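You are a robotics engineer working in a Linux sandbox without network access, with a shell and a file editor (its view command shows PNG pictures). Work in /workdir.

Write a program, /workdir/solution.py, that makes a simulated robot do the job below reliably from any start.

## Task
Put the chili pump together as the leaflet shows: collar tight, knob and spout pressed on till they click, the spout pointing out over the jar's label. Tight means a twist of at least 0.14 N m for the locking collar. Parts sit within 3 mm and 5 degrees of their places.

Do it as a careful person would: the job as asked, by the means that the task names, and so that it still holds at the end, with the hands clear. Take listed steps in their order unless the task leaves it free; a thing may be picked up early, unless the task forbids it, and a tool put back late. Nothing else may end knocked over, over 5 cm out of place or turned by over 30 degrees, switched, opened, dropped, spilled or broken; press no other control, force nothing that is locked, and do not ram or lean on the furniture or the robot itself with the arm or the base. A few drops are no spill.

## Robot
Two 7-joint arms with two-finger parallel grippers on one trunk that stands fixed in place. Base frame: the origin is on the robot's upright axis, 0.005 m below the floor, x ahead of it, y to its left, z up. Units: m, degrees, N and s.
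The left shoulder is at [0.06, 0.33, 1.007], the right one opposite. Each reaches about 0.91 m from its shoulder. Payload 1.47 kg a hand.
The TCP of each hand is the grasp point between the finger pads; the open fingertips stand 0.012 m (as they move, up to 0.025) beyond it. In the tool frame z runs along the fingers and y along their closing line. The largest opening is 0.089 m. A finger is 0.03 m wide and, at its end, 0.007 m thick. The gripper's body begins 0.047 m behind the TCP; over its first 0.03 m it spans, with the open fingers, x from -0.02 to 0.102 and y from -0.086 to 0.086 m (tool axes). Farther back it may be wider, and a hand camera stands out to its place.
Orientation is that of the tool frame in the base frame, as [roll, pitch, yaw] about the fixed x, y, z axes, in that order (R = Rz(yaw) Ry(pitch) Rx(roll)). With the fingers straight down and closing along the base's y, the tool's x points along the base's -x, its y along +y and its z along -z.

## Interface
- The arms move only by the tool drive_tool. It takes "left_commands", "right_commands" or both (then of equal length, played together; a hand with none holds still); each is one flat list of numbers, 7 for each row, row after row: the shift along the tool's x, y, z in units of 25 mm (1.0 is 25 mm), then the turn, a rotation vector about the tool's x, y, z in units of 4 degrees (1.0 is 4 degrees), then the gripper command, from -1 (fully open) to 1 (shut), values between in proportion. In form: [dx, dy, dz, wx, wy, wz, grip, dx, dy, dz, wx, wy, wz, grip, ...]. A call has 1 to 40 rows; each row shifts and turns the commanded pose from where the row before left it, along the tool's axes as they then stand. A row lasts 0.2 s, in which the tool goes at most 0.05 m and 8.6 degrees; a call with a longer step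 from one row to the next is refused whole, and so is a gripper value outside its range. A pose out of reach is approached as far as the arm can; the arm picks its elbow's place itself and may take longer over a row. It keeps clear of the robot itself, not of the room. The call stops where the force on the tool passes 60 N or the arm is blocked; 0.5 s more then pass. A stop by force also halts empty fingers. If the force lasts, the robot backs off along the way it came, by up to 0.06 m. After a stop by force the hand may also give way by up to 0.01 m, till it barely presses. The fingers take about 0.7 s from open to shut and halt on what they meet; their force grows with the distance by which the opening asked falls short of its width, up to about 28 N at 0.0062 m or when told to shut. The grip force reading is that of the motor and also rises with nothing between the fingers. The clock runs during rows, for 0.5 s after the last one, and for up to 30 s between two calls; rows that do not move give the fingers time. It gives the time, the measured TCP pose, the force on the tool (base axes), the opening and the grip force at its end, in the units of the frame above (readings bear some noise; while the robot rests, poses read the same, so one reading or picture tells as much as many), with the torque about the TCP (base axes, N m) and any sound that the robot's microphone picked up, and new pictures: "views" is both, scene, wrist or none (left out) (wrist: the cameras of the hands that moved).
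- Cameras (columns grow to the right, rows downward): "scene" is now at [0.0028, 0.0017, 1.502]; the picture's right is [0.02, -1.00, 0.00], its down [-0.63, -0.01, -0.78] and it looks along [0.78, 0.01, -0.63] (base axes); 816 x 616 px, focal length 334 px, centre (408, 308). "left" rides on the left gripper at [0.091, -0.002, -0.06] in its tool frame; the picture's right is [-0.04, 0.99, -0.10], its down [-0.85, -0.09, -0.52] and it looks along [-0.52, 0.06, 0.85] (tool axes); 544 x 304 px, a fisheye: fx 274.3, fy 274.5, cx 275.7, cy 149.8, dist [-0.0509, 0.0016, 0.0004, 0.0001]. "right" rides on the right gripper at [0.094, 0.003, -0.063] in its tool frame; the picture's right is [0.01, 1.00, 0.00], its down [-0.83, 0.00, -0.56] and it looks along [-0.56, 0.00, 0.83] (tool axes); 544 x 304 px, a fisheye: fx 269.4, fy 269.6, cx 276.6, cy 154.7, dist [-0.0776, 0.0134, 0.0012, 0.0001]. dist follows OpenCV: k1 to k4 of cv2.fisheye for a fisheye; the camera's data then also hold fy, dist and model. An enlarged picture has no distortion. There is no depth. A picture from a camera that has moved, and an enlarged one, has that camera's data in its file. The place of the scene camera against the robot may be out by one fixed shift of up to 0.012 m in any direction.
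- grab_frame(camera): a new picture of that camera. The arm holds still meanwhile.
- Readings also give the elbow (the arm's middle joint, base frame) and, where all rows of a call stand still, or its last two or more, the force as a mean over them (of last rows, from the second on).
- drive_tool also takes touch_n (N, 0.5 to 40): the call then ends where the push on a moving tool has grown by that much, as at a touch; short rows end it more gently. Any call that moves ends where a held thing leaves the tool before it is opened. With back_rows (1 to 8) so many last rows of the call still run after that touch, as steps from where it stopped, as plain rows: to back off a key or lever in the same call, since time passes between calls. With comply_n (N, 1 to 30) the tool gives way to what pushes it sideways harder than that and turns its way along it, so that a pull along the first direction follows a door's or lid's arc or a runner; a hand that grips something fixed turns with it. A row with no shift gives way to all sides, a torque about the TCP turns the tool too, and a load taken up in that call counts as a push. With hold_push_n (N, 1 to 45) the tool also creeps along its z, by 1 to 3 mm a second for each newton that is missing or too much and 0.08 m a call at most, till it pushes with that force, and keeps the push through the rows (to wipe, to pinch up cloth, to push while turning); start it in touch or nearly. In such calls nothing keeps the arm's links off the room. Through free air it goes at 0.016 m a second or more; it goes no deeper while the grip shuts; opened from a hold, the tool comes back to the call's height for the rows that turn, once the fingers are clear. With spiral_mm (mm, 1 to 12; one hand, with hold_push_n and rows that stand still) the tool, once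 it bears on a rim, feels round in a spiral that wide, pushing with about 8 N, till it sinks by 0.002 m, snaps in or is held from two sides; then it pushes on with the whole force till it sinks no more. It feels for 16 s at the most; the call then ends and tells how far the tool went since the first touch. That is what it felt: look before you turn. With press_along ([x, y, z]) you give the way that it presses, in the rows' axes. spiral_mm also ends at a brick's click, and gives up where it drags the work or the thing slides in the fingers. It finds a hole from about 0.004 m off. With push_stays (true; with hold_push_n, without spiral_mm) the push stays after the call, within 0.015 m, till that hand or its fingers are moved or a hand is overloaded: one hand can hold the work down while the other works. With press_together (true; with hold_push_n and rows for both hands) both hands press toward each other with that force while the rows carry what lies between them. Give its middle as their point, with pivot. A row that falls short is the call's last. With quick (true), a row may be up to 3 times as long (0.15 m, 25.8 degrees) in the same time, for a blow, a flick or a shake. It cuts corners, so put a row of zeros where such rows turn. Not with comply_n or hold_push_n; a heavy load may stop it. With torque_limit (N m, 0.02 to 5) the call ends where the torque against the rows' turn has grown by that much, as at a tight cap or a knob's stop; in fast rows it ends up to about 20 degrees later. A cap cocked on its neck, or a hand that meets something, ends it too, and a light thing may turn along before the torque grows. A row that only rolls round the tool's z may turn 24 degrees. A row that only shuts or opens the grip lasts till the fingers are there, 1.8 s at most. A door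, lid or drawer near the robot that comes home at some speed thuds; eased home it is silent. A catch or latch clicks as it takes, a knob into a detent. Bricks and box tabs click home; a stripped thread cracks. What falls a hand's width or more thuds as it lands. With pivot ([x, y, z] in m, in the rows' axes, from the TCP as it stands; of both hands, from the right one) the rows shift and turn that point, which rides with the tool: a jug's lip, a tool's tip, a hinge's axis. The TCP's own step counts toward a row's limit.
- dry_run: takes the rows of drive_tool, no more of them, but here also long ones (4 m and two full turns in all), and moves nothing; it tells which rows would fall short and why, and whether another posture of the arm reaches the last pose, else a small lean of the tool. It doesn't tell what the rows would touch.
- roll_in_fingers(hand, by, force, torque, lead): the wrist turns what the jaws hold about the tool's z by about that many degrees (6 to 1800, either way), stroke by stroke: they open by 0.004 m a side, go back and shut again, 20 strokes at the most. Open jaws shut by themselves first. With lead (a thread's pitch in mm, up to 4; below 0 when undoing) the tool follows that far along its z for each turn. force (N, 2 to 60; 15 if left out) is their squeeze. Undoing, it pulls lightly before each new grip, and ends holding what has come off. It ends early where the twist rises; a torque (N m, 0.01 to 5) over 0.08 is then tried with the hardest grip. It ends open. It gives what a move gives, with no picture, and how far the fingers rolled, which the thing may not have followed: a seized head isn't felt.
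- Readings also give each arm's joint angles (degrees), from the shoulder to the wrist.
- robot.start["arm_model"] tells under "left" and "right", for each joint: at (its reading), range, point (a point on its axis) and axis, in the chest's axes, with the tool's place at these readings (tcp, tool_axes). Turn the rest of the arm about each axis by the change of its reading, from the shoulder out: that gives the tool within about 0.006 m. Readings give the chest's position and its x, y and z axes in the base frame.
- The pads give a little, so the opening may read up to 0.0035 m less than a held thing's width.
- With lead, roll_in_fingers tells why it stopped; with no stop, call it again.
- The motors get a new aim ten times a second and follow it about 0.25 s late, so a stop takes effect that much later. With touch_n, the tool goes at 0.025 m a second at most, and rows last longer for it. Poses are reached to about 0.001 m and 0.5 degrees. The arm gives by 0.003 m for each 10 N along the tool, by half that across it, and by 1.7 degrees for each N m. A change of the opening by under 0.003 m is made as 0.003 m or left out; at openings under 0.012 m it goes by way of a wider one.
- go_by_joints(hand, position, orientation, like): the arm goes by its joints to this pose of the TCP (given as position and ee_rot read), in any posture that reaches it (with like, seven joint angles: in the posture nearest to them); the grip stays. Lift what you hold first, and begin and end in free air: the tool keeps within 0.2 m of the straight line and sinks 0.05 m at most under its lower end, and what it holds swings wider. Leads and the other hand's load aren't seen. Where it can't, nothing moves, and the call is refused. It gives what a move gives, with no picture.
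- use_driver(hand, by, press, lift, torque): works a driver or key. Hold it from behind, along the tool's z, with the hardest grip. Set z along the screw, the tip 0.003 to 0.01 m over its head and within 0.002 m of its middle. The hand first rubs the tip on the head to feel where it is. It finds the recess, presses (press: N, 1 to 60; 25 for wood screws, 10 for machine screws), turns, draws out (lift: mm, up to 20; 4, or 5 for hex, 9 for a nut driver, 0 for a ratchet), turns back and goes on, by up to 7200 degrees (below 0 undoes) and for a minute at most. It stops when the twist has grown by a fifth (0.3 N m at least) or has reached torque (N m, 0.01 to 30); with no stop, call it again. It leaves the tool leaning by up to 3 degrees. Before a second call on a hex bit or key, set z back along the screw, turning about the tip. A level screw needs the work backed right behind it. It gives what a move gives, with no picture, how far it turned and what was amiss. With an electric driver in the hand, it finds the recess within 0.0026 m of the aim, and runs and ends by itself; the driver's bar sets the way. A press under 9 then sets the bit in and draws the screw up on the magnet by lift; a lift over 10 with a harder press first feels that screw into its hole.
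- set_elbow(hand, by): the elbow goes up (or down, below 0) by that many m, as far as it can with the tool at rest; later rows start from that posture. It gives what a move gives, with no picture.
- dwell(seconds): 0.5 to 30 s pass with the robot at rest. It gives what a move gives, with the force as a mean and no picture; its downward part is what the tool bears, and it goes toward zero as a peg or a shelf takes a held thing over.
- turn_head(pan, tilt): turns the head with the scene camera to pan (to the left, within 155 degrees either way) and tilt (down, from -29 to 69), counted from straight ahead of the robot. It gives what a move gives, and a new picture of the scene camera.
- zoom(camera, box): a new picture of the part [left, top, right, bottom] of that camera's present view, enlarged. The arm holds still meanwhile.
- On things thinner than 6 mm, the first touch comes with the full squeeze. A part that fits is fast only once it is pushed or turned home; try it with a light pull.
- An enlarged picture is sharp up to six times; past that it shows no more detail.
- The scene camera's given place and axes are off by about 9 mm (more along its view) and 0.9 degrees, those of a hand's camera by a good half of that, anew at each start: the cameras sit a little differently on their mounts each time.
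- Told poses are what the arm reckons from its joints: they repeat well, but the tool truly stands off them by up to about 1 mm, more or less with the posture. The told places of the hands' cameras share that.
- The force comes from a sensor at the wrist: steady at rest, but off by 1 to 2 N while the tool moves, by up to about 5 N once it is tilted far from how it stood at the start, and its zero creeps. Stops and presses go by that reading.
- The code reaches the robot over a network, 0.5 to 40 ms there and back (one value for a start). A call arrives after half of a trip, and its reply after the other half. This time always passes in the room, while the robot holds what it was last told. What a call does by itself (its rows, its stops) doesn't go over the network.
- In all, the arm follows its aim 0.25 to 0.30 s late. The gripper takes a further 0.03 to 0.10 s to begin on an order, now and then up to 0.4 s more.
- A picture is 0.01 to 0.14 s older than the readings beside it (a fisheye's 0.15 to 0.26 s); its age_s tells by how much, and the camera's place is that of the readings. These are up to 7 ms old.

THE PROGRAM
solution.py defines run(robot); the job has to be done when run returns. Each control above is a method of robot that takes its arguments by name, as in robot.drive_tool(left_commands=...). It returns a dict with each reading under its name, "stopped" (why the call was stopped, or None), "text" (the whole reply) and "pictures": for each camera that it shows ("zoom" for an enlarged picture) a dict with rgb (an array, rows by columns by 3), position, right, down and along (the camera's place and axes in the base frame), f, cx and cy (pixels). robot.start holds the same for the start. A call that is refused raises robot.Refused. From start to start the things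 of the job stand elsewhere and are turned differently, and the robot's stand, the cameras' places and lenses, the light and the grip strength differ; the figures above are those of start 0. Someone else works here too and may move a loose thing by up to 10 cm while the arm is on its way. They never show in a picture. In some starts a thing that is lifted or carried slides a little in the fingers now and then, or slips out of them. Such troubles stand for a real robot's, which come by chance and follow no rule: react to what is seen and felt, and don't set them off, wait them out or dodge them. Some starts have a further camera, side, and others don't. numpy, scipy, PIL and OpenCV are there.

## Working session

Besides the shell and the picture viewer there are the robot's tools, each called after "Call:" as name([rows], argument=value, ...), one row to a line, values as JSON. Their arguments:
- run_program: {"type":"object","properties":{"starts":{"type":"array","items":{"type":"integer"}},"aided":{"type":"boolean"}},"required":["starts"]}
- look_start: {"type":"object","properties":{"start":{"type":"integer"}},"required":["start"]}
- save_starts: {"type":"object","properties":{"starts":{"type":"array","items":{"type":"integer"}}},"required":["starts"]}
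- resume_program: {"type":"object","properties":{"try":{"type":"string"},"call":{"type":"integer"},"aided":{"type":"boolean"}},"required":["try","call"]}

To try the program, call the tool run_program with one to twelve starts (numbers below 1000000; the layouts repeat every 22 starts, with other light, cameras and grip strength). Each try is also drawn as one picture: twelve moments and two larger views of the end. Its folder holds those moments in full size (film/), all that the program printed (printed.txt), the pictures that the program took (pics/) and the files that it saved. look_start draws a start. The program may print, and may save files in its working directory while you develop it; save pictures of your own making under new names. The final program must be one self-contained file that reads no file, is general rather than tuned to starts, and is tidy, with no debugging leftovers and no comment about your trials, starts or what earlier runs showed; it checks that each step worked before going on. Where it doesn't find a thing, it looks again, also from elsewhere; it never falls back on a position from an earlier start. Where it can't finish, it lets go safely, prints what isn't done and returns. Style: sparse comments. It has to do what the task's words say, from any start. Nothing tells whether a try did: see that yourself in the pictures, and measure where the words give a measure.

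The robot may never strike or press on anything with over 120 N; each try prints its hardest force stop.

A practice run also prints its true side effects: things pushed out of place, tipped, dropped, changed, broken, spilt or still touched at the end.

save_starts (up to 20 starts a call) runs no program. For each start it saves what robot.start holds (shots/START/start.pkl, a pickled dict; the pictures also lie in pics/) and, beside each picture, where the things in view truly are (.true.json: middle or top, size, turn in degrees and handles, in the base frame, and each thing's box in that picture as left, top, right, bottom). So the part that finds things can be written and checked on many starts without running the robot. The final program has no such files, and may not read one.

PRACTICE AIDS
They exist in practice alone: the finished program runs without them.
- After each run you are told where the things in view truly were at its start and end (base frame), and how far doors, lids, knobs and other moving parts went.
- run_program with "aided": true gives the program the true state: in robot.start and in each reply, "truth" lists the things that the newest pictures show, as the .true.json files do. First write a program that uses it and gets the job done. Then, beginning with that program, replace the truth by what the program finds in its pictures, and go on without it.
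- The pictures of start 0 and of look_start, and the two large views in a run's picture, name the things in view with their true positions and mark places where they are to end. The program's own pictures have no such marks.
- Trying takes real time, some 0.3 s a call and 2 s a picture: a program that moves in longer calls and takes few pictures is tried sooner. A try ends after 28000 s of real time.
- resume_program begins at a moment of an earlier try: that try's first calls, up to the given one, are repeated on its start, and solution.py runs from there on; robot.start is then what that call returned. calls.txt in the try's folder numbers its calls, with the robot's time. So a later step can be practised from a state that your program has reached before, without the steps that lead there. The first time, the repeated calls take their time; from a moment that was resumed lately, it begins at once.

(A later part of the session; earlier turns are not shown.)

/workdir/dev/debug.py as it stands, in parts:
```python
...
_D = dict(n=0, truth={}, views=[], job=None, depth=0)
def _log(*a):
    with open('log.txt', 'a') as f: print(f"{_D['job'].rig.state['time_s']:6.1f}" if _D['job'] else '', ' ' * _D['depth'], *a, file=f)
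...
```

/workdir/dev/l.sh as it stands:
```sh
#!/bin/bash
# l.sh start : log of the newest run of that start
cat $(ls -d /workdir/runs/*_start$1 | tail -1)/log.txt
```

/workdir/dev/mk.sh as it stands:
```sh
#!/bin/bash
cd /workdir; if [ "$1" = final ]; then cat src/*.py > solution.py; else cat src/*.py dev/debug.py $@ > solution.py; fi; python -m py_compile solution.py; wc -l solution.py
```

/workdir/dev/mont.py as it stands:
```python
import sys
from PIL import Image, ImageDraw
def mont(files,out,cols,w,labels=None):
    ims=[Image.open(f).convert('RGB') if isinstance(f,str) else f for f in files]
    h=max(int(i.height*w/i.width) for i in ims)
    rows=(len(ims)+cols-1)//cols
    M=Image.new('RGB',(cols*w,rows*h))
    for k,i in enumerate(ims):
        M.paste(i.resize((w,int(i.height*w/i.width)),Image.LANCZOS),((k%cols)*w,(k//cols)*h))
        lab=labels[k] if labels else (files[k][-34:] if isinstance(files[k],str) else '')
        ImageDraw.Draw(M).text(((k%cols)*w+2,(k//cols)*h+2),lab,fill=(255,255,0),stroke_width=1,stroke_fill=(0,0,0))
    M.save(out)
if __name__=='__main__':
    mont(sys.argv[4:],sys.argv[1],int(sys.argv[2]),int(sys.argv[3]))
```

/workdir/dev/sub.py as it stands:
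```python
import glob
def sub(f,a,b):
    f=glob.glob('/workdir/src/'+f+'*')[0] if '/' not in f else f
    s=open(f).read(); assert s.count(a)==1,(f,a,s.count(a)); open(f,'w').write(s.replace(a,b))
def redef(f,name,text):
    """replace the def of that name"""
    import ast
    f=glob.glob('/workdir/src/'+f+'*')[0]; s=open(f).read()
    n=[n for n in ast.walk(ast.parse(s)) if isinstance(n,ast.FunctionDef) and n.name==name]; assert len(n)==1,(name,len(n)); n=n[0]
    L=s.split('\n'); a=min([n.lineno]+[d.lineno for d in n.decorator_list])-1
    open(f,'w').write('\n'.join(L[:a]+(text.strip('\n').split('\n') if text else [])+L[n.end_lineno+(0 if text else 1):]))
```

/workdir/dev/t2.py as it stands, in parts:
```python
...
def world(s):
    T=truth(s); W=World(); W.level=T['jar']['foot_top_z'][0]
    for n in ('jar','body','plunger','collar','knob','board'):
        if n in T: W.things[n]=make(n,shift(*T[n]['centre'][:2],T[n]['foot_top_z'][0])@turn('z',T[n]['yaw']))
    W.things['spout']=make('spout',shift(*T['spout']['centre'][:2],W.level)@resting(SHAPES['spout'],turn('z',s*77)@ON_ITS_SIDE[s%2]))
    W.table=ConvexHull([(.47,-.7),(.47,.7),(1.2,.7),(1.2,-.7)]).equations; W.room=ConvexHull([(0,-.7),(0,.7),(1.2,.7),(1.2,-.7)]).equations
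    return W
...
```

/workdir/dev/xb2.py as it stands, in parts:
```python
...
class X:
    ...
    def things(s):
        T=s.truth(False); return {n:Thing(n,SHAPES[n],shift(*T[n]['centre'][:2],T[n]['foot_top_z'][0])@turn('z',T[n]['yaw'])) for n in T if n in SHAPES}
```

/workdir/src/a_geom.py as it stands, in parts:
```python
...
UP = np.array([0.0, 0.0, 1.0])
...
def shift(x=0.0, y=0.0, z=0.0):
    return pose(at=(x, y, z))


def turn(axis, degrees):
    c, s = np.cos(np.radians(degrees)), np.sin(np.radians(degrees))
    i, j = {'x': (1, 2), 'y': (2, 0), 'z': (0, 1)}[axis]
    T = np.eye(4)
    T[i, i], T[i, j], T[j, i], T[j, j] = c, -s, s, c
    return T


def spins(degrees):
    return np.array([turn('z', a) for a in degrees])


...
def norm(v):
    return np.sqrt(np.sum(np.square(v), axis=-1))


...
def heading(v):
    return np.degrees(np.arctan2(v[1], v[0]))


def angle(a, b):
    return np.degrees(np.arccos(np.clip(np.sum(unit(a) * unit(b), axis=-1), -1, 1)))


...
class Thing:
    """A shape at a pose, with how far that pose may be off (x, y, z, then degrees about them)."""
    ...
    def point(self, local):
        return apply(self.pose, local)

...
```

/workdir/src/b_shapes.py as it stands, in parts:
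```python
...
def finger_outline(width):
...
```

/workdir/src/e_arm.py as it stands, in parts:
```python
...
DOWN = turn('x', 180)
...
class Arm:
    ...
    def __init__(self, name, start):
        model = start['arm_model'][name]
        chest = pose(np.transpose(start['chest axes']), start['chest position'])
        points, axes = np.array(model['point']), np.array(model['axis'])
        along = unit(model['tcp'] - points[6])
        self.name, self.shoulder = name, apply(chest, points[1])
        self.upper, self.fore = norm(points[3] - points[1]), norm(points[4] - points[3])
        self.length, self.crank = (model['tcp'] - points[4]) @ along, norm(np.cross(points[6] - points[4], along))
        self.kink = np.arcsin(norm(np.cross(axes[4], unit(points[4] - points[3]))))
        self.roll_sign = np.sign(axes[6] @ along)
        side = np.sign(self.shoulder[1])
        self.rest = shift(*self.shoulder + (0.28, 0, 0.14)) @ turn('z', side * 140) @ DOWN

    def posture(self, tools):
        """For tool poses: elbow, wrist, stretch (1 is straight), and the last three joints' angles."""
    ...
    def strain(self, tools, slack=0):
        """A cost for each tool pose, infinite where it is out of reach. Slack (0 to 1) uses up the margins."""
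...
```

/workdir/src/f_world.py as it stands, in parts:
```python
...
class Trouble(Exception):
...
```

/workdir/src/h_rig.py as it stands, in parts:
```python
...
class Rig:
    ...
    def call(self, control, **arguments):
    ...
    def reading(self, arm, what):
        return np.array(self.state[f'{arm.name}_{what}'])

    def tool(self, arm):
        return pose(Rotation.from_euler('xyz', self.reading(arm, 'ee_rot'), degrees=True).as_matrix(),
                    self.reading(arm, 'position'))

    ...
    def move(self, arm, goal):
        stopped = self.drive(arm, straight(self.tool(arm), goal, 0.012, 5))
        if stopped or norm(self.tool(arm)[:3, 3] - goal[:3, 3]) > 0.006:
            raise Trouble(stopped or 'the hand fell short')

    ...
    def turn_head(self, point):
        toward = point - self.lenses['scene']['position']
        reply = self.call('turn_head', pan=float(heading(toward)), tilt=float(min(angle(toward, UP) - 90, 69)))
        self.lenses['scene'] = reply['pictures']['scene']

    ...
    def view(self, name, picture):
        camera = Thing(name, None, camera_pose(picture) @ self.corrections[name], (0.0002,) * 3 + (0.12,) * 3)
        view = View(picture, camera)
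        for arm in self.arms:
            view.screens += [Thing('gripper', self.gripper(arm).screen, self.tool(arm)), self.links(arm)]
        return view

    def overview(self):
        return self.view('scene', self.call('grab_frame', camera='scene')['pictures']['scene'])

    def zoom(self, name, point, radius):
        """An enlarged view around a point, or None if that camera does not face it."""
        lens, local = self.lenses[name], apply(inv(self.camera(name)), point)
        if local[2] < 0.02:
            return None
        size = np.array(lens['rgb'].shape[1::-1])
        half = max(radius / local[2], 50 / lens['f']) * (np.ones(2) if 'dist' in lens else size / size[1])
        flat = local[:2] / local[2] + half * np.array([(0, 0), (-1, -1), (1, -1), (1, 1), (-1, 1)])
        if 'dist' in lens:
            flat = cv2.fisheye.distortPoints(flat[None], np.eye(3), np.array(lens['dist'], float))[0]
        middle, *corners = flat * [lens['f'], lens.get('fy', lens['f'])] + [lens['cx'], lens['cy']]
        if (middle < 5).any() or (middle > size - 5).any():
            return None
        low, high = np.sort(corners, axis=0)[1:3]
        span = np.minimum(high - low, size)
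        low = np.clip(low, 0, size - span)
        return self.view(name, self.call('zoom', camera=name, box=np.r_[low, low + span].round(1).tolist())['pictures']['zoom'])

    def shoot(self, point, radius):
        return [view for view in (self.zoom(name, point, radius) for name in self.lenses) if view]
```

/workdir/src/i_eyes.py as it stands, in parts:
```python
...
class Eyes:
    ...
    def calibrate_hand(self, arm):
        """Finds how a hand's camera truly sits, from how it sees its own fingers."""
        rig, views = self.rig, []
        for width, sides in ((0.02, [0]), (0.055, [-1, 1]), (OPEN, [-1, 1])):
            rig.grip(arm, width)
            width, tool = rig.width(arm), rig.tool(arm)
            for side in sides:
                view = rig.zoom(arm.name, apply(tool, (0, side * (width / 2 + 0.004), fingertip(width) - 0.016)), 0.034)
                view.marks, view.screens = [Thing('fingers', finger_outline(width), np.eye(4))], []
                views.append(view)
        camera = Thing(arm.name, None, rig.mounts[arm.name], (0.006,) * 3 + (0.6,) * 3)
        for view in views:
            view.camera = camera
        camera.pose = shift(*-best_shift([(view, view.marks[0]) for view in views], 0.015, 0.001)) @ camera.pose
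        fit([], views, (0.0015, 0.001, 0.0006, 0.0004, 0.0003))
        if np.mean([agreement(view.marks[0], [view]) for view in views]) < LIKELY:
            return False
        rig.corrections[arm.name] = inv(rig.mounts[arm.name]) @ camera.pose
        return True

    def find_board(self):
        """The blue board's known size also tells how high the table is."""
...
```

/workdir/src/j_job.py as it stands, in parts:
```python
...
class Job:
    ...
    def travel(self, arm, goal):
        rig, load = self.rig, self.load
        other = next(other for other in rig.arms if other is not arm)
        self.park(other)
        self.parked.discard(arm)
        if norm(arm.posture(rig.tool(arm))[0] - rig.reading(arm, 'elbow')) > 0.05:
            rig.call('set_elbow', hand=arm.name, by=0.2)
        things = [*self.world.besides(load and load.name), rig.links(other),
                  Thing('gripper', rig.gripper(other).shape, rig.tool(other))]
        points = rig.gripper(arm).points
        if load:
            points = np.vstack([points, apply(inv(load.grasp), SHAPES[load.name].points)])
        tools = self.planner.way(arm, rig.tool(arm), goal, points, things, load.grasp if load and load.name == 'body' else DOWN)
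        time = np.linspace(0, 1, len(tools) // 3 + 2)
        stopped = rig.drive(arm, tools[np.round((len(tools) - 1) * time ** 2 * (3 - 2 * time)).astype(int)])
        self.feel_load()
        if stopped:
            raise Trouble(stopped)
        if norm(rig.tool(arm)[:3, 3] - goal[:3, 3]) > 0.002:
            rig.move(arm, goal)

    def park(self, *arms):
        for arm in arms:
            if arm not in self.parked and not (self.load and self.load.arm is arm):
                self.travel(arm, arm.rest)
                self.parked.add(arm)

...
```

```bash
cd /workdir; cat > /tmp/e.py <<'E'
import sys; sys.path.insert(0,'/workdir/dev')
from sub import *
redef('j','prepare','''
    def watch(self, point):
        """Lets both hands rest with their cameras facing a point."""
        for arm in self.rig.arms:
            toward = shift(*arm.rest[:3, 3]) @ turn('z', heading(point - arm.rest[:3, 3]))
            tools = np.array([toward @ turn('y', -lean) @ DOWN @ spin for lean in range(0, 31, 5) for spin in spins(range(0, 360, 5))])
            cameras = tools @ self.rig.mounts[arm.name]
            same_side = arm.posture(tools)[5] * arm.posture(arm.rest)[5] > 0
            cost = arm.strain(tools) + (angle(cameras[:, :3, 2], point - cameras[:, :3, 3]) / 12) ** 2 + 10 * ~same_side
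            arm.rest = tools[cost.argmin()]
            self.parked.discard(arm)
            self.park(arm)

    def prepare(self):
        rig, eyes = self.rig, self.eyes
        for arm in rig.arms:
            unwind = -np.sign(rig.reading(arm, 'joint angles')[6]) * arm.roll_sign
            rig.move(arm, rig.tool(arm) @ turn('z', 60 * unwind))
            self.parked.discard(arm)
            self.park(arm)
            if not eyes.calibrate_hand(arm):
                rig.move(arm, arm.rest @ turn('y', 20))
                eyes.calibrate_hand(arm)
                rig.move(arm, arm.rest)
        for y in (0, 0.3, -0.3):
            rig.turn_head(np.mean([arm.shoulder for arm in rig.arms], axis=0) + (0.6, y, -0.2))
            if eyes.find_board():
                self.watch(self.world.things['board'].at * [1, 0.5, 1] + 0.08 * UP)
                if eyes.survey():
                    return
        raise Trouble('the parts board was not found')
''')
E
python /tmp/e.py
cat > dev/rec.py <<'E'
def survey(self):
    rig = self.rig; pics = []
    call0 = rig.call
    def rc(control, **k):
        r = call0(control, **k); p = dict(r['pictures']['zoom' if control == 'zoom' else k['camera']]); p['rgb'] = cv2.imencode('.jpg', p['rgb'], [1, 97])[1]; pics.append((k['camera'], p)); return r
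    rig.call = rc
    b = self.world.things['board']
    rig.overview(); rig.shoot(b.at * [1, .5, 1] + (.12, 0, .05), .45); rig.shoot(b.at, .25)
    T = dict(_D['truth'])
    rig.shoot(np.array(T['jar']['centre']), .14); rig.shoot(np.array(T['body']['centre']), .14)
    for n in ('plunger', 'collar', 'knob', 'spout'):
        if n in _D['truth']: rig.shoot(np.array(_D['truth'][n]['centre']), .07)
    st = {k: v for k, v in rig.state.items() if k != 'pictures'}
    _p.dump(dict(pics=pics, state=st, corrections=rig.corrections, mounts=rig.mounts, lenses=rig.lenses, board=b.pose, truth=_D['truth']), open('rec.pkl', 'wb'))
    for a in rig.arms: _log(a.name, a.posture(rig.tool(a))[0], rig.reading(a, 'elbow'), np.round(a.posture(rig.tool(a))[2:], 2), rig.reading(a, 'joint angles'))
    return True
Eyes.survey = survey
def run(robot):
    Job(robot).prepare()
E
dev/mk.sh dev/rec.py
```

```text
1878 solution.py
```

Call:
run_program(starts=[0,1,2,3,4,5,6,7,8,9,10], aided=true)

```text
start 0: the program ran to its end; ended at 44 s after 54 calls; force stops 0; side effects: none; picture: runs/017_start0/film.png
truly, at the start (base frame, m): pump jar middle [0.643, 0.178, 0.808], turned 117.0 degrees; pump body middle [0.649, -0.017, 0.836], turned -94.0 degrees; pump plunger middle [0.686, -0.109, 0.805], turned -11.0 degrees; locking collar middle [0.55, -0.161, 0.765], turned 146.0 degrees; plunger knob middle [0.6, -0.224, 0.757], turned 2.0 degrees; pump spout middle [0.699, -0.229, 0.758], turned -84.0 degrees
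truly, at the end (base frame, m): pump jar middle [0.643, 0.178, 0.808], turned 117.0 degrees; pump body middle [0.649, -0.017, 0.836], turned -94.0 degrees; pump plunger middle [0.686, -0.109, 0.805], turned -11.0 degrees; locking collar middle [0.55, -0.161, 0.765], turned 146.0 degrees; plunger knob middle [0.6, -0.224, 0.757], turned 2.0 degrees; pump spout middle [0.699, -0.229, 0.758], turned -84.0 degrees

start 1: the program ran to its end; ended at 44 s after 53 calls; force stops 0; side effects: none; picture: runs/017_start1/film.png
truly, at the start (base frame, m): pump jar middle [0.674, 0.216, 0.797], turned 154.0 degrees; pump body middle [0.695, -0.015, 0.825], turned 93.0 degrees; pump plunger middle [0.691, -0.096, 0.794], turned 169.0 degrees; locking collar middle [0.569, -0.004, 0.754], turned 104.0 degrees; plunger knob middle [0.584, -0.14, 0.756], turned -34.0 degrees; pump spout middle [0.714, -0.251, 0.743], turned 159.0 degrees
truly, at the end (base frame, m): pump jar middle [0.674, 0.216, 0.797], turned 154.0 degrees; pump body middle [0.695, -0.015, 0.825], turned 93.0 degrees; pump plunger middle [0.691, -0.096, 0.794], turned 169.0 degrees; locking collar middle [0.569, -0.004, 0.754], turned 104.0 degrees; plunger knob middle [0.584, -0.14, 0.756], turned -34.0 degrees; pump spout middle [0.714, -0.251, 0.743], turned 159.0 degrees

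start 2: the program crashed; ended at 26 s after 13 calls; force stops 0; side effects: none; picture: runs/017_start2/film.png
truly, at the start (base frame, m): pump jar middle [0.688, 0.164, 0.808], turned -40.0 degrees; pump body middle [0.66, 0.007, 0.837], turned 94.0 degrees; pump plunger middle [0.718, -0.089, 0.806], turned 130.0 degrees; locking collar middle [0.628, -0.095, 0.765], turned 15.0 degrees; plunger knob middle [0.553, -0.007, 0.757], turned 130.0 degrees; pump spout middle [0.705, -0.184, 0.764], turned -92.0 degrees
truly, at the end (base frame, m): pump jar middle [0.688, 0.164, 0.808], turned -40.0 degrees; pump body middle [0.66, 0.007, 0.837], turned 94.0 degrees; pump plunger middle [0.718, -0.089, 0.806], turned 130.0 degrees; locking collar middle [0.628, -0.095, 0.765], turned 15.0 degrees; plunger knob middle [0.553, -0.007, 0.757], turned 130.0 degrees; pump spout middle [0.705, -0.184, 0.764], turned -92.0 degrees
Traceback (most recent call last):
  File "solution.py", line 1878, in run
    Job(robot).prepare()
    ~~~~~~~~~~~~~~~~~~^^
  File "solution.py", line 1834, in g
    try: r = f(self, *a, **k)
             ~^^^^^^^^^^^^^^^
  File "solution.py", line 1386, in prepare
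    rig.move(arm, rig.tool(arm) @ turn('z', 60 * unwind))
    ~~~~~~~~^^^^^^^^^^^^^^^^^^^^^^^^^^^^^^^^^^^^^^^^^^^^^
  File "solution.py", line 1070, in move
    raise Trouble(stopped or 'the hand fell short')
<run_path>.Trouble: the hand fell short

start 3: the program ran to its end; ended at 53 s after 55 calls; force stops 0; side effects: none; picture: runs/017_start3/film.png
truly, at the start (base frame, m): pump jar middle [0.618, 0.017, 0.803], turned 100.0 degrees; pump body middle [0.59, -0.163, 0.831], turned 68.0 degrees; pump plunger middle [0.618, -0.277, 0.8], turned -96.0 degrees; locking collar middle [0.512, -0.245, 0.76], turned -152.0 degrees; plunger knob middle [0.482, -0.298, 0.762], turned -166.0 degrees; pump spout middle [0.594, -0.413, 0.753], turned -118.0 degrees; pump parts board middle [0.581, -0.245, 0.758], turned -108.0 degrees
truly, at the end (base frame, m): pump jar middle [0.618, 0.017, 0.803], turned 100.0 degrees; pump body middle [0.59, -0.163, 0.831], turned 68.0 degrees; pump plunger middle [0.618, -0.277, 0.8], turned -96.0 degrees; locking collar middle [0.512, -0.245, 0.76], turned -152.0 degrees; plunger knob middle [0.482, -0.298, 0.762], turned -166.0 degrees; pump spout middle [0.594, -0.413, 0.753], turned -118.0 degrees

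start 4: the program ran to its end; ended at 53 s after 53 calls; force stops 0; side effects: none; picture: runs/017_start4/film.png
truly, at the start (base frame, m): pump jar middle [0.715, 0.149, 0.805], turned 136.0 degrees; pump body middle [0.695, -0.054, 0.834], turned -155.0 degrees; pump plunger middle [0.744, -0.171, 0.803], turned -25.0 degrees; locking collar middle [0.687, -0.178, 0.762], turned 142.0 degrees; plunger knob middle [0.612, -0.253, 0.764], turned 85.0 degrees; pump spout middle [0.705, -0.301, 0.756], turned -146.0 degrees; pump parts board middle [0.7, -0.147, 0.76], turned -94.0 degrees
truly, at the end (base frame, m): pump jar middle [0.715, 0.149, 0.805], turned 136.0 degrees; pump body middle [0.695, -0.054, 0.834], turned -155.0 degrees; pump plunger middle [0.744, -0.171, 0.803], turned -25.0 degrees; locking collar middle [0.687, -0.178, 0.762], turned 142.0 degrees; plunger knob middle [0.612, -0.253, 0.764], turned 85.0 degrees; pump spout middle [0.705, -0.301, 0.756], turned -146.0 degrees

start 5: the program ran to its end; ended at 54 s after 54 calls; force stops 0; side effects: none; picture: runs/017_start5/film.png
truly, at the start (base frame, m): pump jar middle [0.644, 0.246, 0.806], turned -9.0 degrees; pump body middle [0.689, 0.036, 0.835], turned -127.0 degrees; pump plunger middle [0.694, -0.081, 0.804], turned -55.0 degrees; locking collar middle [0.551, -0.019, 0.753], turned -111.0 degrees; plunger knob middle [0.595, -0.177, 0.765], turned -73.0 degrees; pump spout middle [0.721, -0.18, 0.759], turned 31.0 degrees; pump parts board middle [0.656, -0.069, 0.761], turned -120.0 degrees
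truly, at the end (base frame, m): pump jar middle [0.644, 0.246, 0.806], turned -9.0 degrees; pump body middle [0.689, 0.036, 0.835], turned -127.0 degrees; pump plunger middle [0.694, -0.081, 0.804], turned -55.0 degrees; locking collar middle [0.551, -0.019, 0.753], turned -111.0 degrees; plunger knob middle [0.595, -0.177, 0.765], turned -73.0 degrees; pump spout middle [0.721, -0.18, 0.759], turned 31.0 degrees

start 6: the program ran to its end; ended at 53 s after 54 calls; force stops 0; side effects: none; picture: runs/017_start6/film.png
truly, at the start (base frame, m): pump jar middle [0.659, 0.2, 0.801], turned -153.0 degrees; pump body middle [0.646, -0.005, 0.829], turned 105.0 degrees; pump plunger middle [0.695, -0.071, 0.798], turned 125.0 degrees; locking collar middle [0.73, -0.124, 0.758], turned 29.0 degrees; plunger knob middle [0.523, -0.188, 0.75], turned 76.0 degrees; pump spout middle [0.649, -0.153, 0.757], turned -33.0 degrees; pump parts board middle [0.65, -0.05, 0.756], turned -91.0 degrees
truly, at the end (base frame, m): pump jar middle [0.659, 0.2, 0.801], turned -153.0 degrees; pump body middle [0.646, -0.005, 0.829], turned 105.0 degrees; pump plunger middle [0.695, -0.071, 0.798], turned 125.0 degrees; locking collar middle [0.73, -0.124, 0.758], turned 29.0 degrees; plunger knob middle [0.523, -0.188, 0.75], turned 76.0 degrees; pump spout middle [0.649, -0.153, 0.757], turned -33.0 degrees

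start 7: the program crashed; ended at 21 s after 9 calls; force stops 0; side effects: none; picture: runs/017_start7/film.png
truly, at the start (base frame, m): pump jar middle [0.638, 0.122, 0.805], turned -135.0 degrees; pump body middle [0.616, -0.068, 0.833], turned 103.0 degrees; pump plunger middle [0.684, -0.142, 0.802], turned 7.0 degrees; locking collar middle [0.738, -0.136, 0.759], turned -7.0 degrees; plunger knob middle [0.601, -0.193, 0.764], turned -100.0 degrees; pump spout middle [0.731, -0.228, 0.754], turned -10.0 degrees; pump parts board middle [0.636, -0.129, 0.76], turned -81.0 degrees
truly, at the end (base frame, m): pump jar middle [0.638, 0.122, 0.805], turned -135.0 degrees; pump body middle [0.616, -0.068, 0.833], turned 103.0 degrees; pump plunger middle [0.684, -0.142, 0.802], turned 7.0 degrees; locking collar middle [0.738, -0.136, 0.759], turned -7.0 degrees; plunger knob middle [0.601, -0.193, 0.764], turned -100.0 degrees; pump spout middle [0.731, -0.228, 0.754], turned -10.0 degrees; pump parts board middle [0.636, -0.129, 0.76], turned -81.0 degrees
Traceback (most recent call last):
  File "solution.py", line 1878, in run
    Job(robot).prepare()
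    ~~~~~~~~~~~~~~~~~~^^
  File "solution.py", line 1834, in g
    try: r = f(self, *a, **k)
             ~^^^^^^^^^^^^^^^
  File "solution.py", line 1389, in prepare
    if not eyes.calibrate_hand(arm):
           ~~~~~~~~~~~~~~~~~~~^^^^^
  File "solution.py", line 1834, in g
    try: r = f(self, *a, **k)
             ~^^^^^^^^^^^^^^^
  File "solution.py", line 1178, in calibrate_hand
    view.marks, view.screens = [Thing('fingers', finger_outline(width), np.eye(4))], []
    ^^^^^^^^^^
AttributeError: 'NoneType' object has no attribute 'marks' and no __dict__ for setting new attributes

start 8: the program ran to its end; ended at 43 s after 53 calls; force stops 0; side effects: none; picture: runs/017_start8/film.png
truly, at the start (base frame, m): pump jar middle [0.527, 0.41, 0.807], turned -163.0 degrees; pump body middle [0.571, 0.248, 0.836], turned -74.0 degrees; pump plunger middle [0.646, 0.158, 0.805], turned -151.0 degrees; locking collar middle [0.722, 0.125, 0.759], turned 45.0 degrees; plunger knob middle [0.626, 0.104, 0.766], turned -1.0 degrees; pump spout middle [0.694, 0.029, 0.753], turned 97.0 degrees; pump parts board middle [0.597, 0.166, 0.762], turned -76.0 degrees
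truly, at the end (base frame, m): pump jar middle [0.527, 0.41, 0.807], turned -163.0 degrees; pump body middle [0.571, 0.248, 0.836], turned -74.0 degrees; pump plunger middle [0.646, 0.158, 0.805], turned -151.0 degrees; locking collar middle [0.722, 0.125, 0.759], turned 45.0 degrees; plunger knob middle [0.626, 0.104, 0.766], turned -1.0 degrees; pump spout middle [0.694, 0.029, 0.753], turned 97.0 degrees

start 9: the program ran to its end; ended at 51 s after 53 calls; force stops 0; side effects: none; picture: runs/017_start9/film.png
truly, at the start (base frame, m): pump jar middle [0.727, 0.158, 0.797], turned -60.0 degrees; pump body middle [0.702, -0.05, 0.826], turned 84.0 degrees; pump plunger middle [0.746, -0.142, 0.795], turned 91.0 degrees; locking collar middle [0.657, -0.154, 0.754], turned -63.0 degrees; plunger knob middle [0.58, -0.232, 0.746], turned -54.0 degrees; pump spout middle [0.692, -0.305, 0.743], turned -154.0 degrees
truly, at the end (base frame, m): pump jar middle [0.727, 0.158, 0.797], turned -60.0 degrees; pump body middle [0.702, -0.05, 0.826], turned 84.0 degrees; pump plunger middle [0.746, -0.142, 0.795], turned 91.0 degrees; locking collar middle [0.657, -0.154, 0.754], turned -63.0 degrees; plunger knob middle [0.58, -0.232, 0.746], turned -54.0 degrees; pump spout middle [0.692, -0.305, 0.743], turned -154.0 degrees

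start 10: the program ran to its end; ended at 46 s after 55 calls; force stops 0; side effects: none; picture: runs/017_start10/film.png
truly, at the start (base frame, m): pump jar middle [0.692, 0.164, 0.807], turned 66.0 degrees; pump body middle [0.714, -0.018, 0.835], turned -27.0 degrees; pump plunger middle [0.717, -0.138, 0.804], turned -107.0 degrees; locking collar middle [0.58, -0.029, 0.764], turned -4.0 degrees; plunger knob middle [0.616, -0.165, 0.766], turned -54.0 degrees; pump spout middle [0.709, -0.257, 0.759], turned -50.0 degrees
truly, at the end (base frame, m): pump jar middle [0.692, 0.164, 0.807], turned 66.0 degrees; pump body middle [0.714, -0.018, 0.835], turned -27.0 degrees; pump plunger middle [0.717, -0.138, 0.804], turned -107.0 degrees; locking collar middle [0.58, -0.029, 0.764], turned -4.0 degrees; plunger knob middle [0.616, -0.165, 0.766], turned -54.0 degrees; pump spout middle [0.709, -0.257, 0.759], turned -50.0 degrees
```

```bash
cd /workdir; for s in 0 1 2 3 4 5 6 7 8 9 10; do dev/l.sh $s | grep -E "calibrate|TROUBLE|^ *[0-9.]+ +(left|right) " | cut -c1-200; done
```

```text
  21.9   calibrate_hand -> (True, array([ 6.17, -2.91,  4.7 , -0.64,  0.44, -0.76])) 0.8s
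  34.0   calibrate_hand -> (True, array([-6.04,  0.63,  2.34, -0.11, -0.06,  0.37])) 0.7s
  42.8   left [-0.107   0.2698  1.246 ] [-0.1171  0.2981  1.244 ] [  0.59  23.46  87.96 -98.39] [-11.6 -47.2  -4.7 131.   19.3  85.8 104.4]
  42.8   right [-0.1142 -0.2861  1.2444] [-0.111  -0.2751  1.2441] [  0.6   16.98  86.2  122.01] [-17.4 -47.3   1.4 129.8  18.4  86.9 121.6]
  20.9   calibrate_hand -> (True, array([ 3.02, -1.92, -1.4 , -0.25,  0.38,  0.16])) 0.8s
  33.8   calibrate_hand -> (True, array([-3.97,  1.55,  2.44,  0.02, -0.2 , -0.  ])) 0.8s
  42.8   left [-0.1068  0.2703  1.2464] [-0.113  0.287  1.246] [   0.6    23.18   88.09 -103.76] [-14.7 -46.9  -2.9 130.7  20.7  86.8 107.9]
  42.8   right [-0.1152 -0.2721  1.2406] [-0.1169 -0.276   1.2399] [  0.59  22.17  85.73 119.73] [-17.3 -48.5  -0.9 131.9  21.4  85.5 122.1]
  22.0   calibrate_hand -> (True, array([-3.25,  1.02, -0.  , -0.54, -0.34,  0.09])) 0.8s
  25.9   TROUBLE in prepare the hand fell short
  20.9   calibrate_hand -> (True, array([3.25, 2.59, 4.47, 0.02, 0.48, 0.47])) 0.8s
  43.1   calibrate_hand -> (True, array([-1.02,  0.4 , -1.37, -0.53,  0.11,  0.28])) 0.8s
  52.5   left [-0.0869  0.2715  1.259 ] [-0.104   0.3249  1.255 ] [  0.62  24.74  92.85 -90.38] [ -4.8 -43.5  -9.6 127.8  17.4  88.8  99.9]
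  52.5   right [-0.1048 -0.3011  1.253 ] [-0.0959 -0.264   1.2522] [  0.62  11.81  88.33 128.47] [-21.  -44.8   5.8 126.7  16.8  90.1 123.4]
  21.0   calibrate_hand -> (True, array([ 2.47,  0.73, -2.39, -0.23,  0.22,  0.26])) 0.8s
  44.0   calibrate_hand -> (True, array([-0.15,  1.76,  6.  , -0.32,  0.22,  0.15])) 0.7s
  51.1   left [-0.1115  0.2706  1.2428] [-0.1199  0.2969  1.242 ] [   0.59   22.8    86.76 -106.34] [-11.6 -48.1  -4.2 131.7  18.9  84.9 112.1]
  51.1   right [-0.122  -0.2918  1.2393] [-0.1261 -0.312   1.2391] [  0.59  14.63  84.23 121.38] [ -6.3 -49.1  -3.2 131.5  11.4  83.3 126.1]
  22.1   calibrate_hand -> (True, array([-1.77,  4.02,  0.65,  0.04, -0.89,  0.24])) 0.7s
  43.9   calibrate_hand -> (True, array([-1.85,  3.16, -1.38,  0.14, -0.28,  0.24])) 0.7s
  52.4   left [-0.1121  0.2545  1.2377] [-0.122   0.276   1.2371] [   0.57   28.22   86.69 -106.  ] [-17.5 -49.7  -3.4 133.9  25.   84.6 111.3]
  52.4   right [-0.1188 -0.2738  1.2379] [-0.1332 -0.337   1.233 ] [  0.58  21.42  85.01 107.33] [ -0.4 -50.5  -9.1 133.   12.   81.5 119.1]
  22.1   calibrate_hand -> (True, array([ 1.69, -0.08,  5.63, -0.2 , -0.05,  0.24])) 0.7s
  44.7   calibrate_hand -> (True, array([ 0.77, -4.08,  2.4 ,  0.24,  0.17,  0.21])) 0.7s
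  51.6   left [-0.113   0.2706  1.2421] [-0.119   0.2901  1.241 ] [   0.59   22.81   86.43 -116.84] [-13.5 -48.3  -3.2 131.8  19.8  85.  121.5]
  51.6   right [-0.1195 -0.2558  1.2325] [-0.1462 -0.3781  1.216 ] [  0.57  27.33  84.75 110.92] [  9.  -55.  -16.1 136.2   8.6  77.2 132.5]
  10.3   calibrate_hand -> (True, array([ 2.26,  0.21, 13.26,  0.32,  0.65,  0.1 ])) 0.9s
  32.1   calibrate_hand -> (True, array([ 0.18, -4.77, -4.03,  0.14, -0.22,  0.21])) 0.8s
  41.9   left [-0.1117  0.2862  1.2462] [-0.115   0.3009  1.2461] [   0.6    17.08   86.73 -121.39] [-10.  -46.8  -2.5 129.7  14.8  85.9 125.1]
  41.9   right [-0.0947 -0.2564  1.2505] [-0.122  -0.3339  1.2428] [ 0.6  29.63 91.31 91.52] [ -2.4 -47.5 -12.7 131.6  18.7  84.8 104.9]
  20.8   calibrate_hand -> (True, array([ 1.  , -3.96,  0.53, -0.19, -0.18,  0.  ])) 0.8s
  42.3   calibrate_hand -> (True, array([-1.53, -2.53, 13.28,  0.03,  0.18,  0.02])) 0.8s
  50.1   left [-0.1185  0.2559  1.2334] [-0.1371  0.311   1.2292] [   0.57   27.46   85.08 -105.32] [ -7.5 -51.8  -8.  135.2  19.1  80.7 116.1]
  50.1   right [-0.1332 -0.2793  1.2278] [-0.132  -0.2738  1.2269] [  0.57  18.72  81.1  123.14] [-16.3 -52.4   0.2 134.7  19.3  81.5 124.6]
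  21.8   calibrate_hand -> (True, array([-1.89,  0.51, -0.86, -0.09, -0.06, -0.12])) 0.7s
  35.8   calibrate_hand -> (True, array([-3.89,  2.03, -3.56, -0.3 , -0.19, -0.45])) 0.7s
  44.9   left [-0.1089  0.2539  1.2402] [-0.125   0.293   1.2369] [   0.58   28.79   87.58 -104.13] [-13.  -49.4  -6.1 133.7  23.   84.1 112. ]
  44.9   right [-0.1252 -0.275   1.2334] [-0.1238 -0.272   1.2329] [  0.57  20.72  83.24 126.03] [-17.6 -50.6   0.  133.4  21.   83.6 127.6]
```

```bash
cd /workdir; dev/l.sh 2 | tail -3 | cut -c1-300; dev/l.sh 7 | tail -5 | cut -c1-200; cd dev; python - <<'E'
from lib import *
for s in range(22):
    d=pickle.load(open(f'../shots/{s}/start.pkl','rb'))
    print(s,*[(d[h+'_position'],d[h+'_joint angles']) for h in('left','right')])
d=pickle.load(open(f'../shots/7/start.pkl','rb'))
class R: start=d
r=Rig(R); print(r.mounts['right'], {k:v for k,v in r.lenses['right'].items() if k!='rgb'})
E
```

```text
  22.0   calibrate_hand -> (True, array([-3.25,  1.02, -0.  , -0.54, -0.34,  0.09])) 0.8s
  25.9   . r 13  [0.3747, -0.5706, 1.0635] [-177.5, -1.3, -122.6] F [-9.1, 19.6, -1.3] Mz -1.82 w 0.0887
  25.9   TROUBLE in prepare the hand fell short
  11.8    . l 40  [0.3636, 0.2846, 1.1205] [179.8, 0.1, 76.0] F [0.2, -0.1, 0.0] Mz 0.0 w 0.089
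  16.4    . l 20  [0.3389, 0.3288, 1.1474] [-180.0, 0.1, 140.4] F [0.1, -0.2, 0.1] Mz 0.0 w 0.089
  17.9    . l 2  [0.339, 0.3288, 1.1474] [-180.0, 0.1, 140.4] F [0.3, -0.4, 0.2] Mz 0.0 w 0.0195
  19.3    . l 2  [0.339, 0.3288, 1.1474] [-180.0, 0.1, 140.4] F [0.3, 0.0, -0.1] Mz 0.0 w 0.0544
  20.7    . l 2  [0.339, 0.3288, 1.1474] [-180.0, 0.1, 140.4] F [0.5, -0.2, 0.2] Mz 0.0 w 0.0883
0 ([0.4195, 0.1954, 1.0475], [72.0, -26.4, -41.8, 121.8, -17.6, 79.0, -143.3]) ([0.2771, -0.528, 1.0945], [-47.2, -35.6, 3.3, 127.6, 1.9, 87.9, 135.4])
1 ([0.349, 0.1772, 1.1058], [51.3, -30.3, -16.7, 120.9, -8.4, 88.4, -143.1]) ([0.3724, -0.5808, 1.074], [-42.4, -15.3, 3.2, 115.2, 0.8, 80.1, 140.5])
2 ([0.4054, 0.224, 1.038], [89.6, -45.5, -51.7, 125.2, -34.1, 87.6, -130.5]) ([0.3763, -0.577, 1.0646], [-40.6, -15.3, 2.2, 116.7, 0.6, 78.4, 141.5])
3 ([0.3855, 0.0684, 1.0904], [36.6, -11.7, 1.9, 109.1, 0.4, 82.6, -141.6]) ([0.3553, -0.2967, 1.0974], [61.0, -45.9, -33.4, 125.1, -23.4, 95.2, -145.9])
4 ([0.3581, 0.1582, 1.1183], [64.6, -28.4, -25.0, 115.8, -11.6, 90.3, -137.8]) ([0.4213, -0.1929, 1.0674], [92.6, -36.8, -52.7, 117.1, -28.6, 87.5, -132.5])
5 ([0.3928, 0.2443, 1.0574], [68.6, -37.3, -39.7, 126.1, -22.8, 84.7, -142.6]) ([0.4275, -0.1766, 1.0731], [65.5, -20.1, -35.7, 115.5, -11.6, 81.2, -146.7])
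6 ([0.4186, 0.1975, 1.0255], [71.9, -26.8, -42.8, 125.4, -18.4, 75.7, -143.0]) ([0.463, -0.2016, 1.0784], [94.2, -28.2, -60.3, 109.1, -24.3, 86.2, -141.1])
7 ([0.4377, 0.1495, 1.039], [49.0, -12.6, -21.1, 117.5, -4.8, 74.4, -150.4]) ([0.407, -0.2189, 1.0778], [64.9, -29.1, -36.1, 120.0, -16.7, 84.5, -146.1])
8 ([0.4071, 0.3855, 1.046], [-37.4, -27.3, 22.7, 127.7, 10.4, 78.0, 160.8]) ([0.5199, -0.0303, 1.0334], [8.6, 15.6, 28.9, 88.5, -7.6, 77.8, -141.8])
9 ([0.4416, 0.139, 1.0489], [47.6, -10.9, -19.1, 114.4, -3.6, 75.9, -150.2]) ([0.3622, -0.1482, 1.1061], [61.0, -26.2, -22.5, 117.0, -9.8, 87.6, -139.1])
10 ([0.4041, 0.2242, 1.0326], [70.0, -33.1, -41.7, 127.7, -21.7, 79.1, -142.5]) ([0.3558, -0.6002, 1.0567], [-41.0, -15.2, -1.3, 117.9, -0.3, 77.4, 137.8])
11 ([0.3884, 0.0488, 1.0667], [36.0, -9.1, 4.2, 110.4, 0.7, 78.7, -140.0]) ([0.39, -0.249, 1.0643], [63.4, -36.1, -36.3, 125.8, -20.5, 84.9, -145.4])
12 ([0.4032, 0.2267, 1.1017], [70.6, -32.1, -38.8, 116.4, -19.4, 89.6, -143.6]) ([0.4212, -0.1905, 1.0372], [65.8, -23.3, -37.5, 123.0, -14.4, 76.3, -146.0])
13 ([0.4442, 0.1313, 1.0294], [47.1, -9.5, -18.3, 116.3, -3.1, 72.6, -150.1]) ([0.3809, -0.2632, 1.0955], [63.1, -38.3, -34.8, 121.9, -20.6, 90.9, -145.8])
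14 ([0.4125, 0.2093, 1.0729], [71.3, -29.3, -40.3, 119.4, -18.6, 84.0, -143.3]) ([0.2868, -0.5165, 1.084], [-49.6, -36.2, 7.1, 129.4, 4.2, 86.6, 135.8])
15 ([0.3876, 0.0549, 1.0586], [36.9, -10.1, 2.9, 112.7, 0.5, 77.4, -140.5]) ([0.4476, -0.2753, 1.0807], [85.1, -38.6, -54.8, 113.6, -30.6, 91.0, -143.3])
16 ([0.4208, 0.1921, 1.0871], [72.6, -25.1, -40.6, 114.8, -16.1, 85.1, -143.9]) ([0.4106, -0.213, 1.065], [89.2, -40.6, -50.3, 120.0, -30.1, 88.9, -132.6])
17 ([0.4965, 0.4407, 1.0627], [-77.4, -11.3, 57.6, 107.3, 9.7, 79.1, 157.8]) ([0.4625, -0.0166, 1.1018], [27.0, 7.1, 11.9, 86.4, -1.5, 86.6, -141.0])
18 ([0.3581, 0.1573, 1.1089], [39.1, -25.5, -6.8, 117.9, -2.8, 87.3, -147.0]) ([0.3638, -0.5912, 1.0213], [-44.2, -15.0, 3.2, 123.5, 0.8, 71.4, 138.6])
19 ([0.3683, 0.1332, 1.1067], [47.3, -21.8, -11.6, 115.0, -4.3, 86.4, -143.2]) ([0.2695, -0.5351, 1.0295], [-45.2, -36.8, 0.6, 139.0, 0.4, 77.9, 135.4])
20 ([0.3788, 0.0985, 1.1117], [48.3, -16.0, -10.2, 109.3, -2.8, 86.4, -141.4]) ([0.4304, -0.3094, 1.0401], [79.7, -46.6, -54.0, 123.3, -36.2, 88.8, -142.9])
21 ([0.3453, 0.1856, 1.1115], [51.0, -31.7, -16.8, 120.7, -8.8, 89.8, -143.4]) ([0.3601, -0.1538, 1.1085], [62.0, -27.3, -23.3, 117.1, -10.5, 88.3, -138.6])
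[[ 0.0333 -0.8118 -0.583   0.0908]
 [ 0.9951  0.0815 -0.0568  0.0038]
 [ 0.0936 -0.5782  0.8105 -0.0637]
 [ 0.      0.      0.      1.    ]] {'position': array([ 0.3162, -0.2154,  1.1415]), 'right': array([-0.0367,  0.9949, -0.0936]), 'down': array([0.8115, 0.0844, 0.5782]), 'along': array([ 0.5832, -0.0547, -0.8105]), 'f': 269.7, 'cx': 268.7, 'cy': 152.7, 'fy': 269.9, 'dist': array([-0.0685, -0.0086, -0.0006,  0.0004]), 'model': 'fisheye', 'age_s': 0.243}
```

```bash
cd /workdir; cat > /tmp/e.py <<'E'
import sys; sys.path.insert(0,'/workdir/dev')
from sub import *
sub('j','''            unwind = -np.sign(rig.reading(arm, 'joint angles')[6]) * arm.roll_sign
            rig.move(arm, rig.tool(arm) @ turn('z', 60 * unwind))
''','')
sub('e','''        self.roll_sign = np.sign(axes[6] @ along)
''','')
sub('j','''        if norm(arm.posture(rig.tool(arm))[0] - rig.reading(arm, 'elbow')) > 0.05:
            rig.call('set_elbow', hand=arm.name, by=0.2)
''','''        sag = (arm.posture(rig.tool(arm))[0] - rig.reading(arm, 'elbow'))[2]
        if sag > 0.03:
            rig.call('set_elbow', hand=arm.name, by=float(sag))
''')
sub('h','''        if (middle < 5).any() or (middle > size - 5).any():
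            return None
        low, high = np.sort(corners, axis=0)[1:3]
        span = np.minimum(high - low, size)
''','''        low, high = np.sort(corners, axis=0)[1:3]
        span = np.minimum(high - low, size)
        if (np.abs(middle - size / 2) > size / 2 + span / 4).any():
            return None
''')
sub('i','''                view.marks, view.screens = [Thing('fingers', finger_outline(width), np.eye(4))], []
                views.append(view)
''','''                if view:
                    view.marks, view.screens = [Thing('fingers', finger_outline(width), np.eye(4))], []
                    views.append(view)
''')
sub('i',"0.015, 0.001))","0.02, 0.00125))")
E
python /tmp/e.py; dev/mk.sh dev/rec.py
```

```text
1877 solution.py
```

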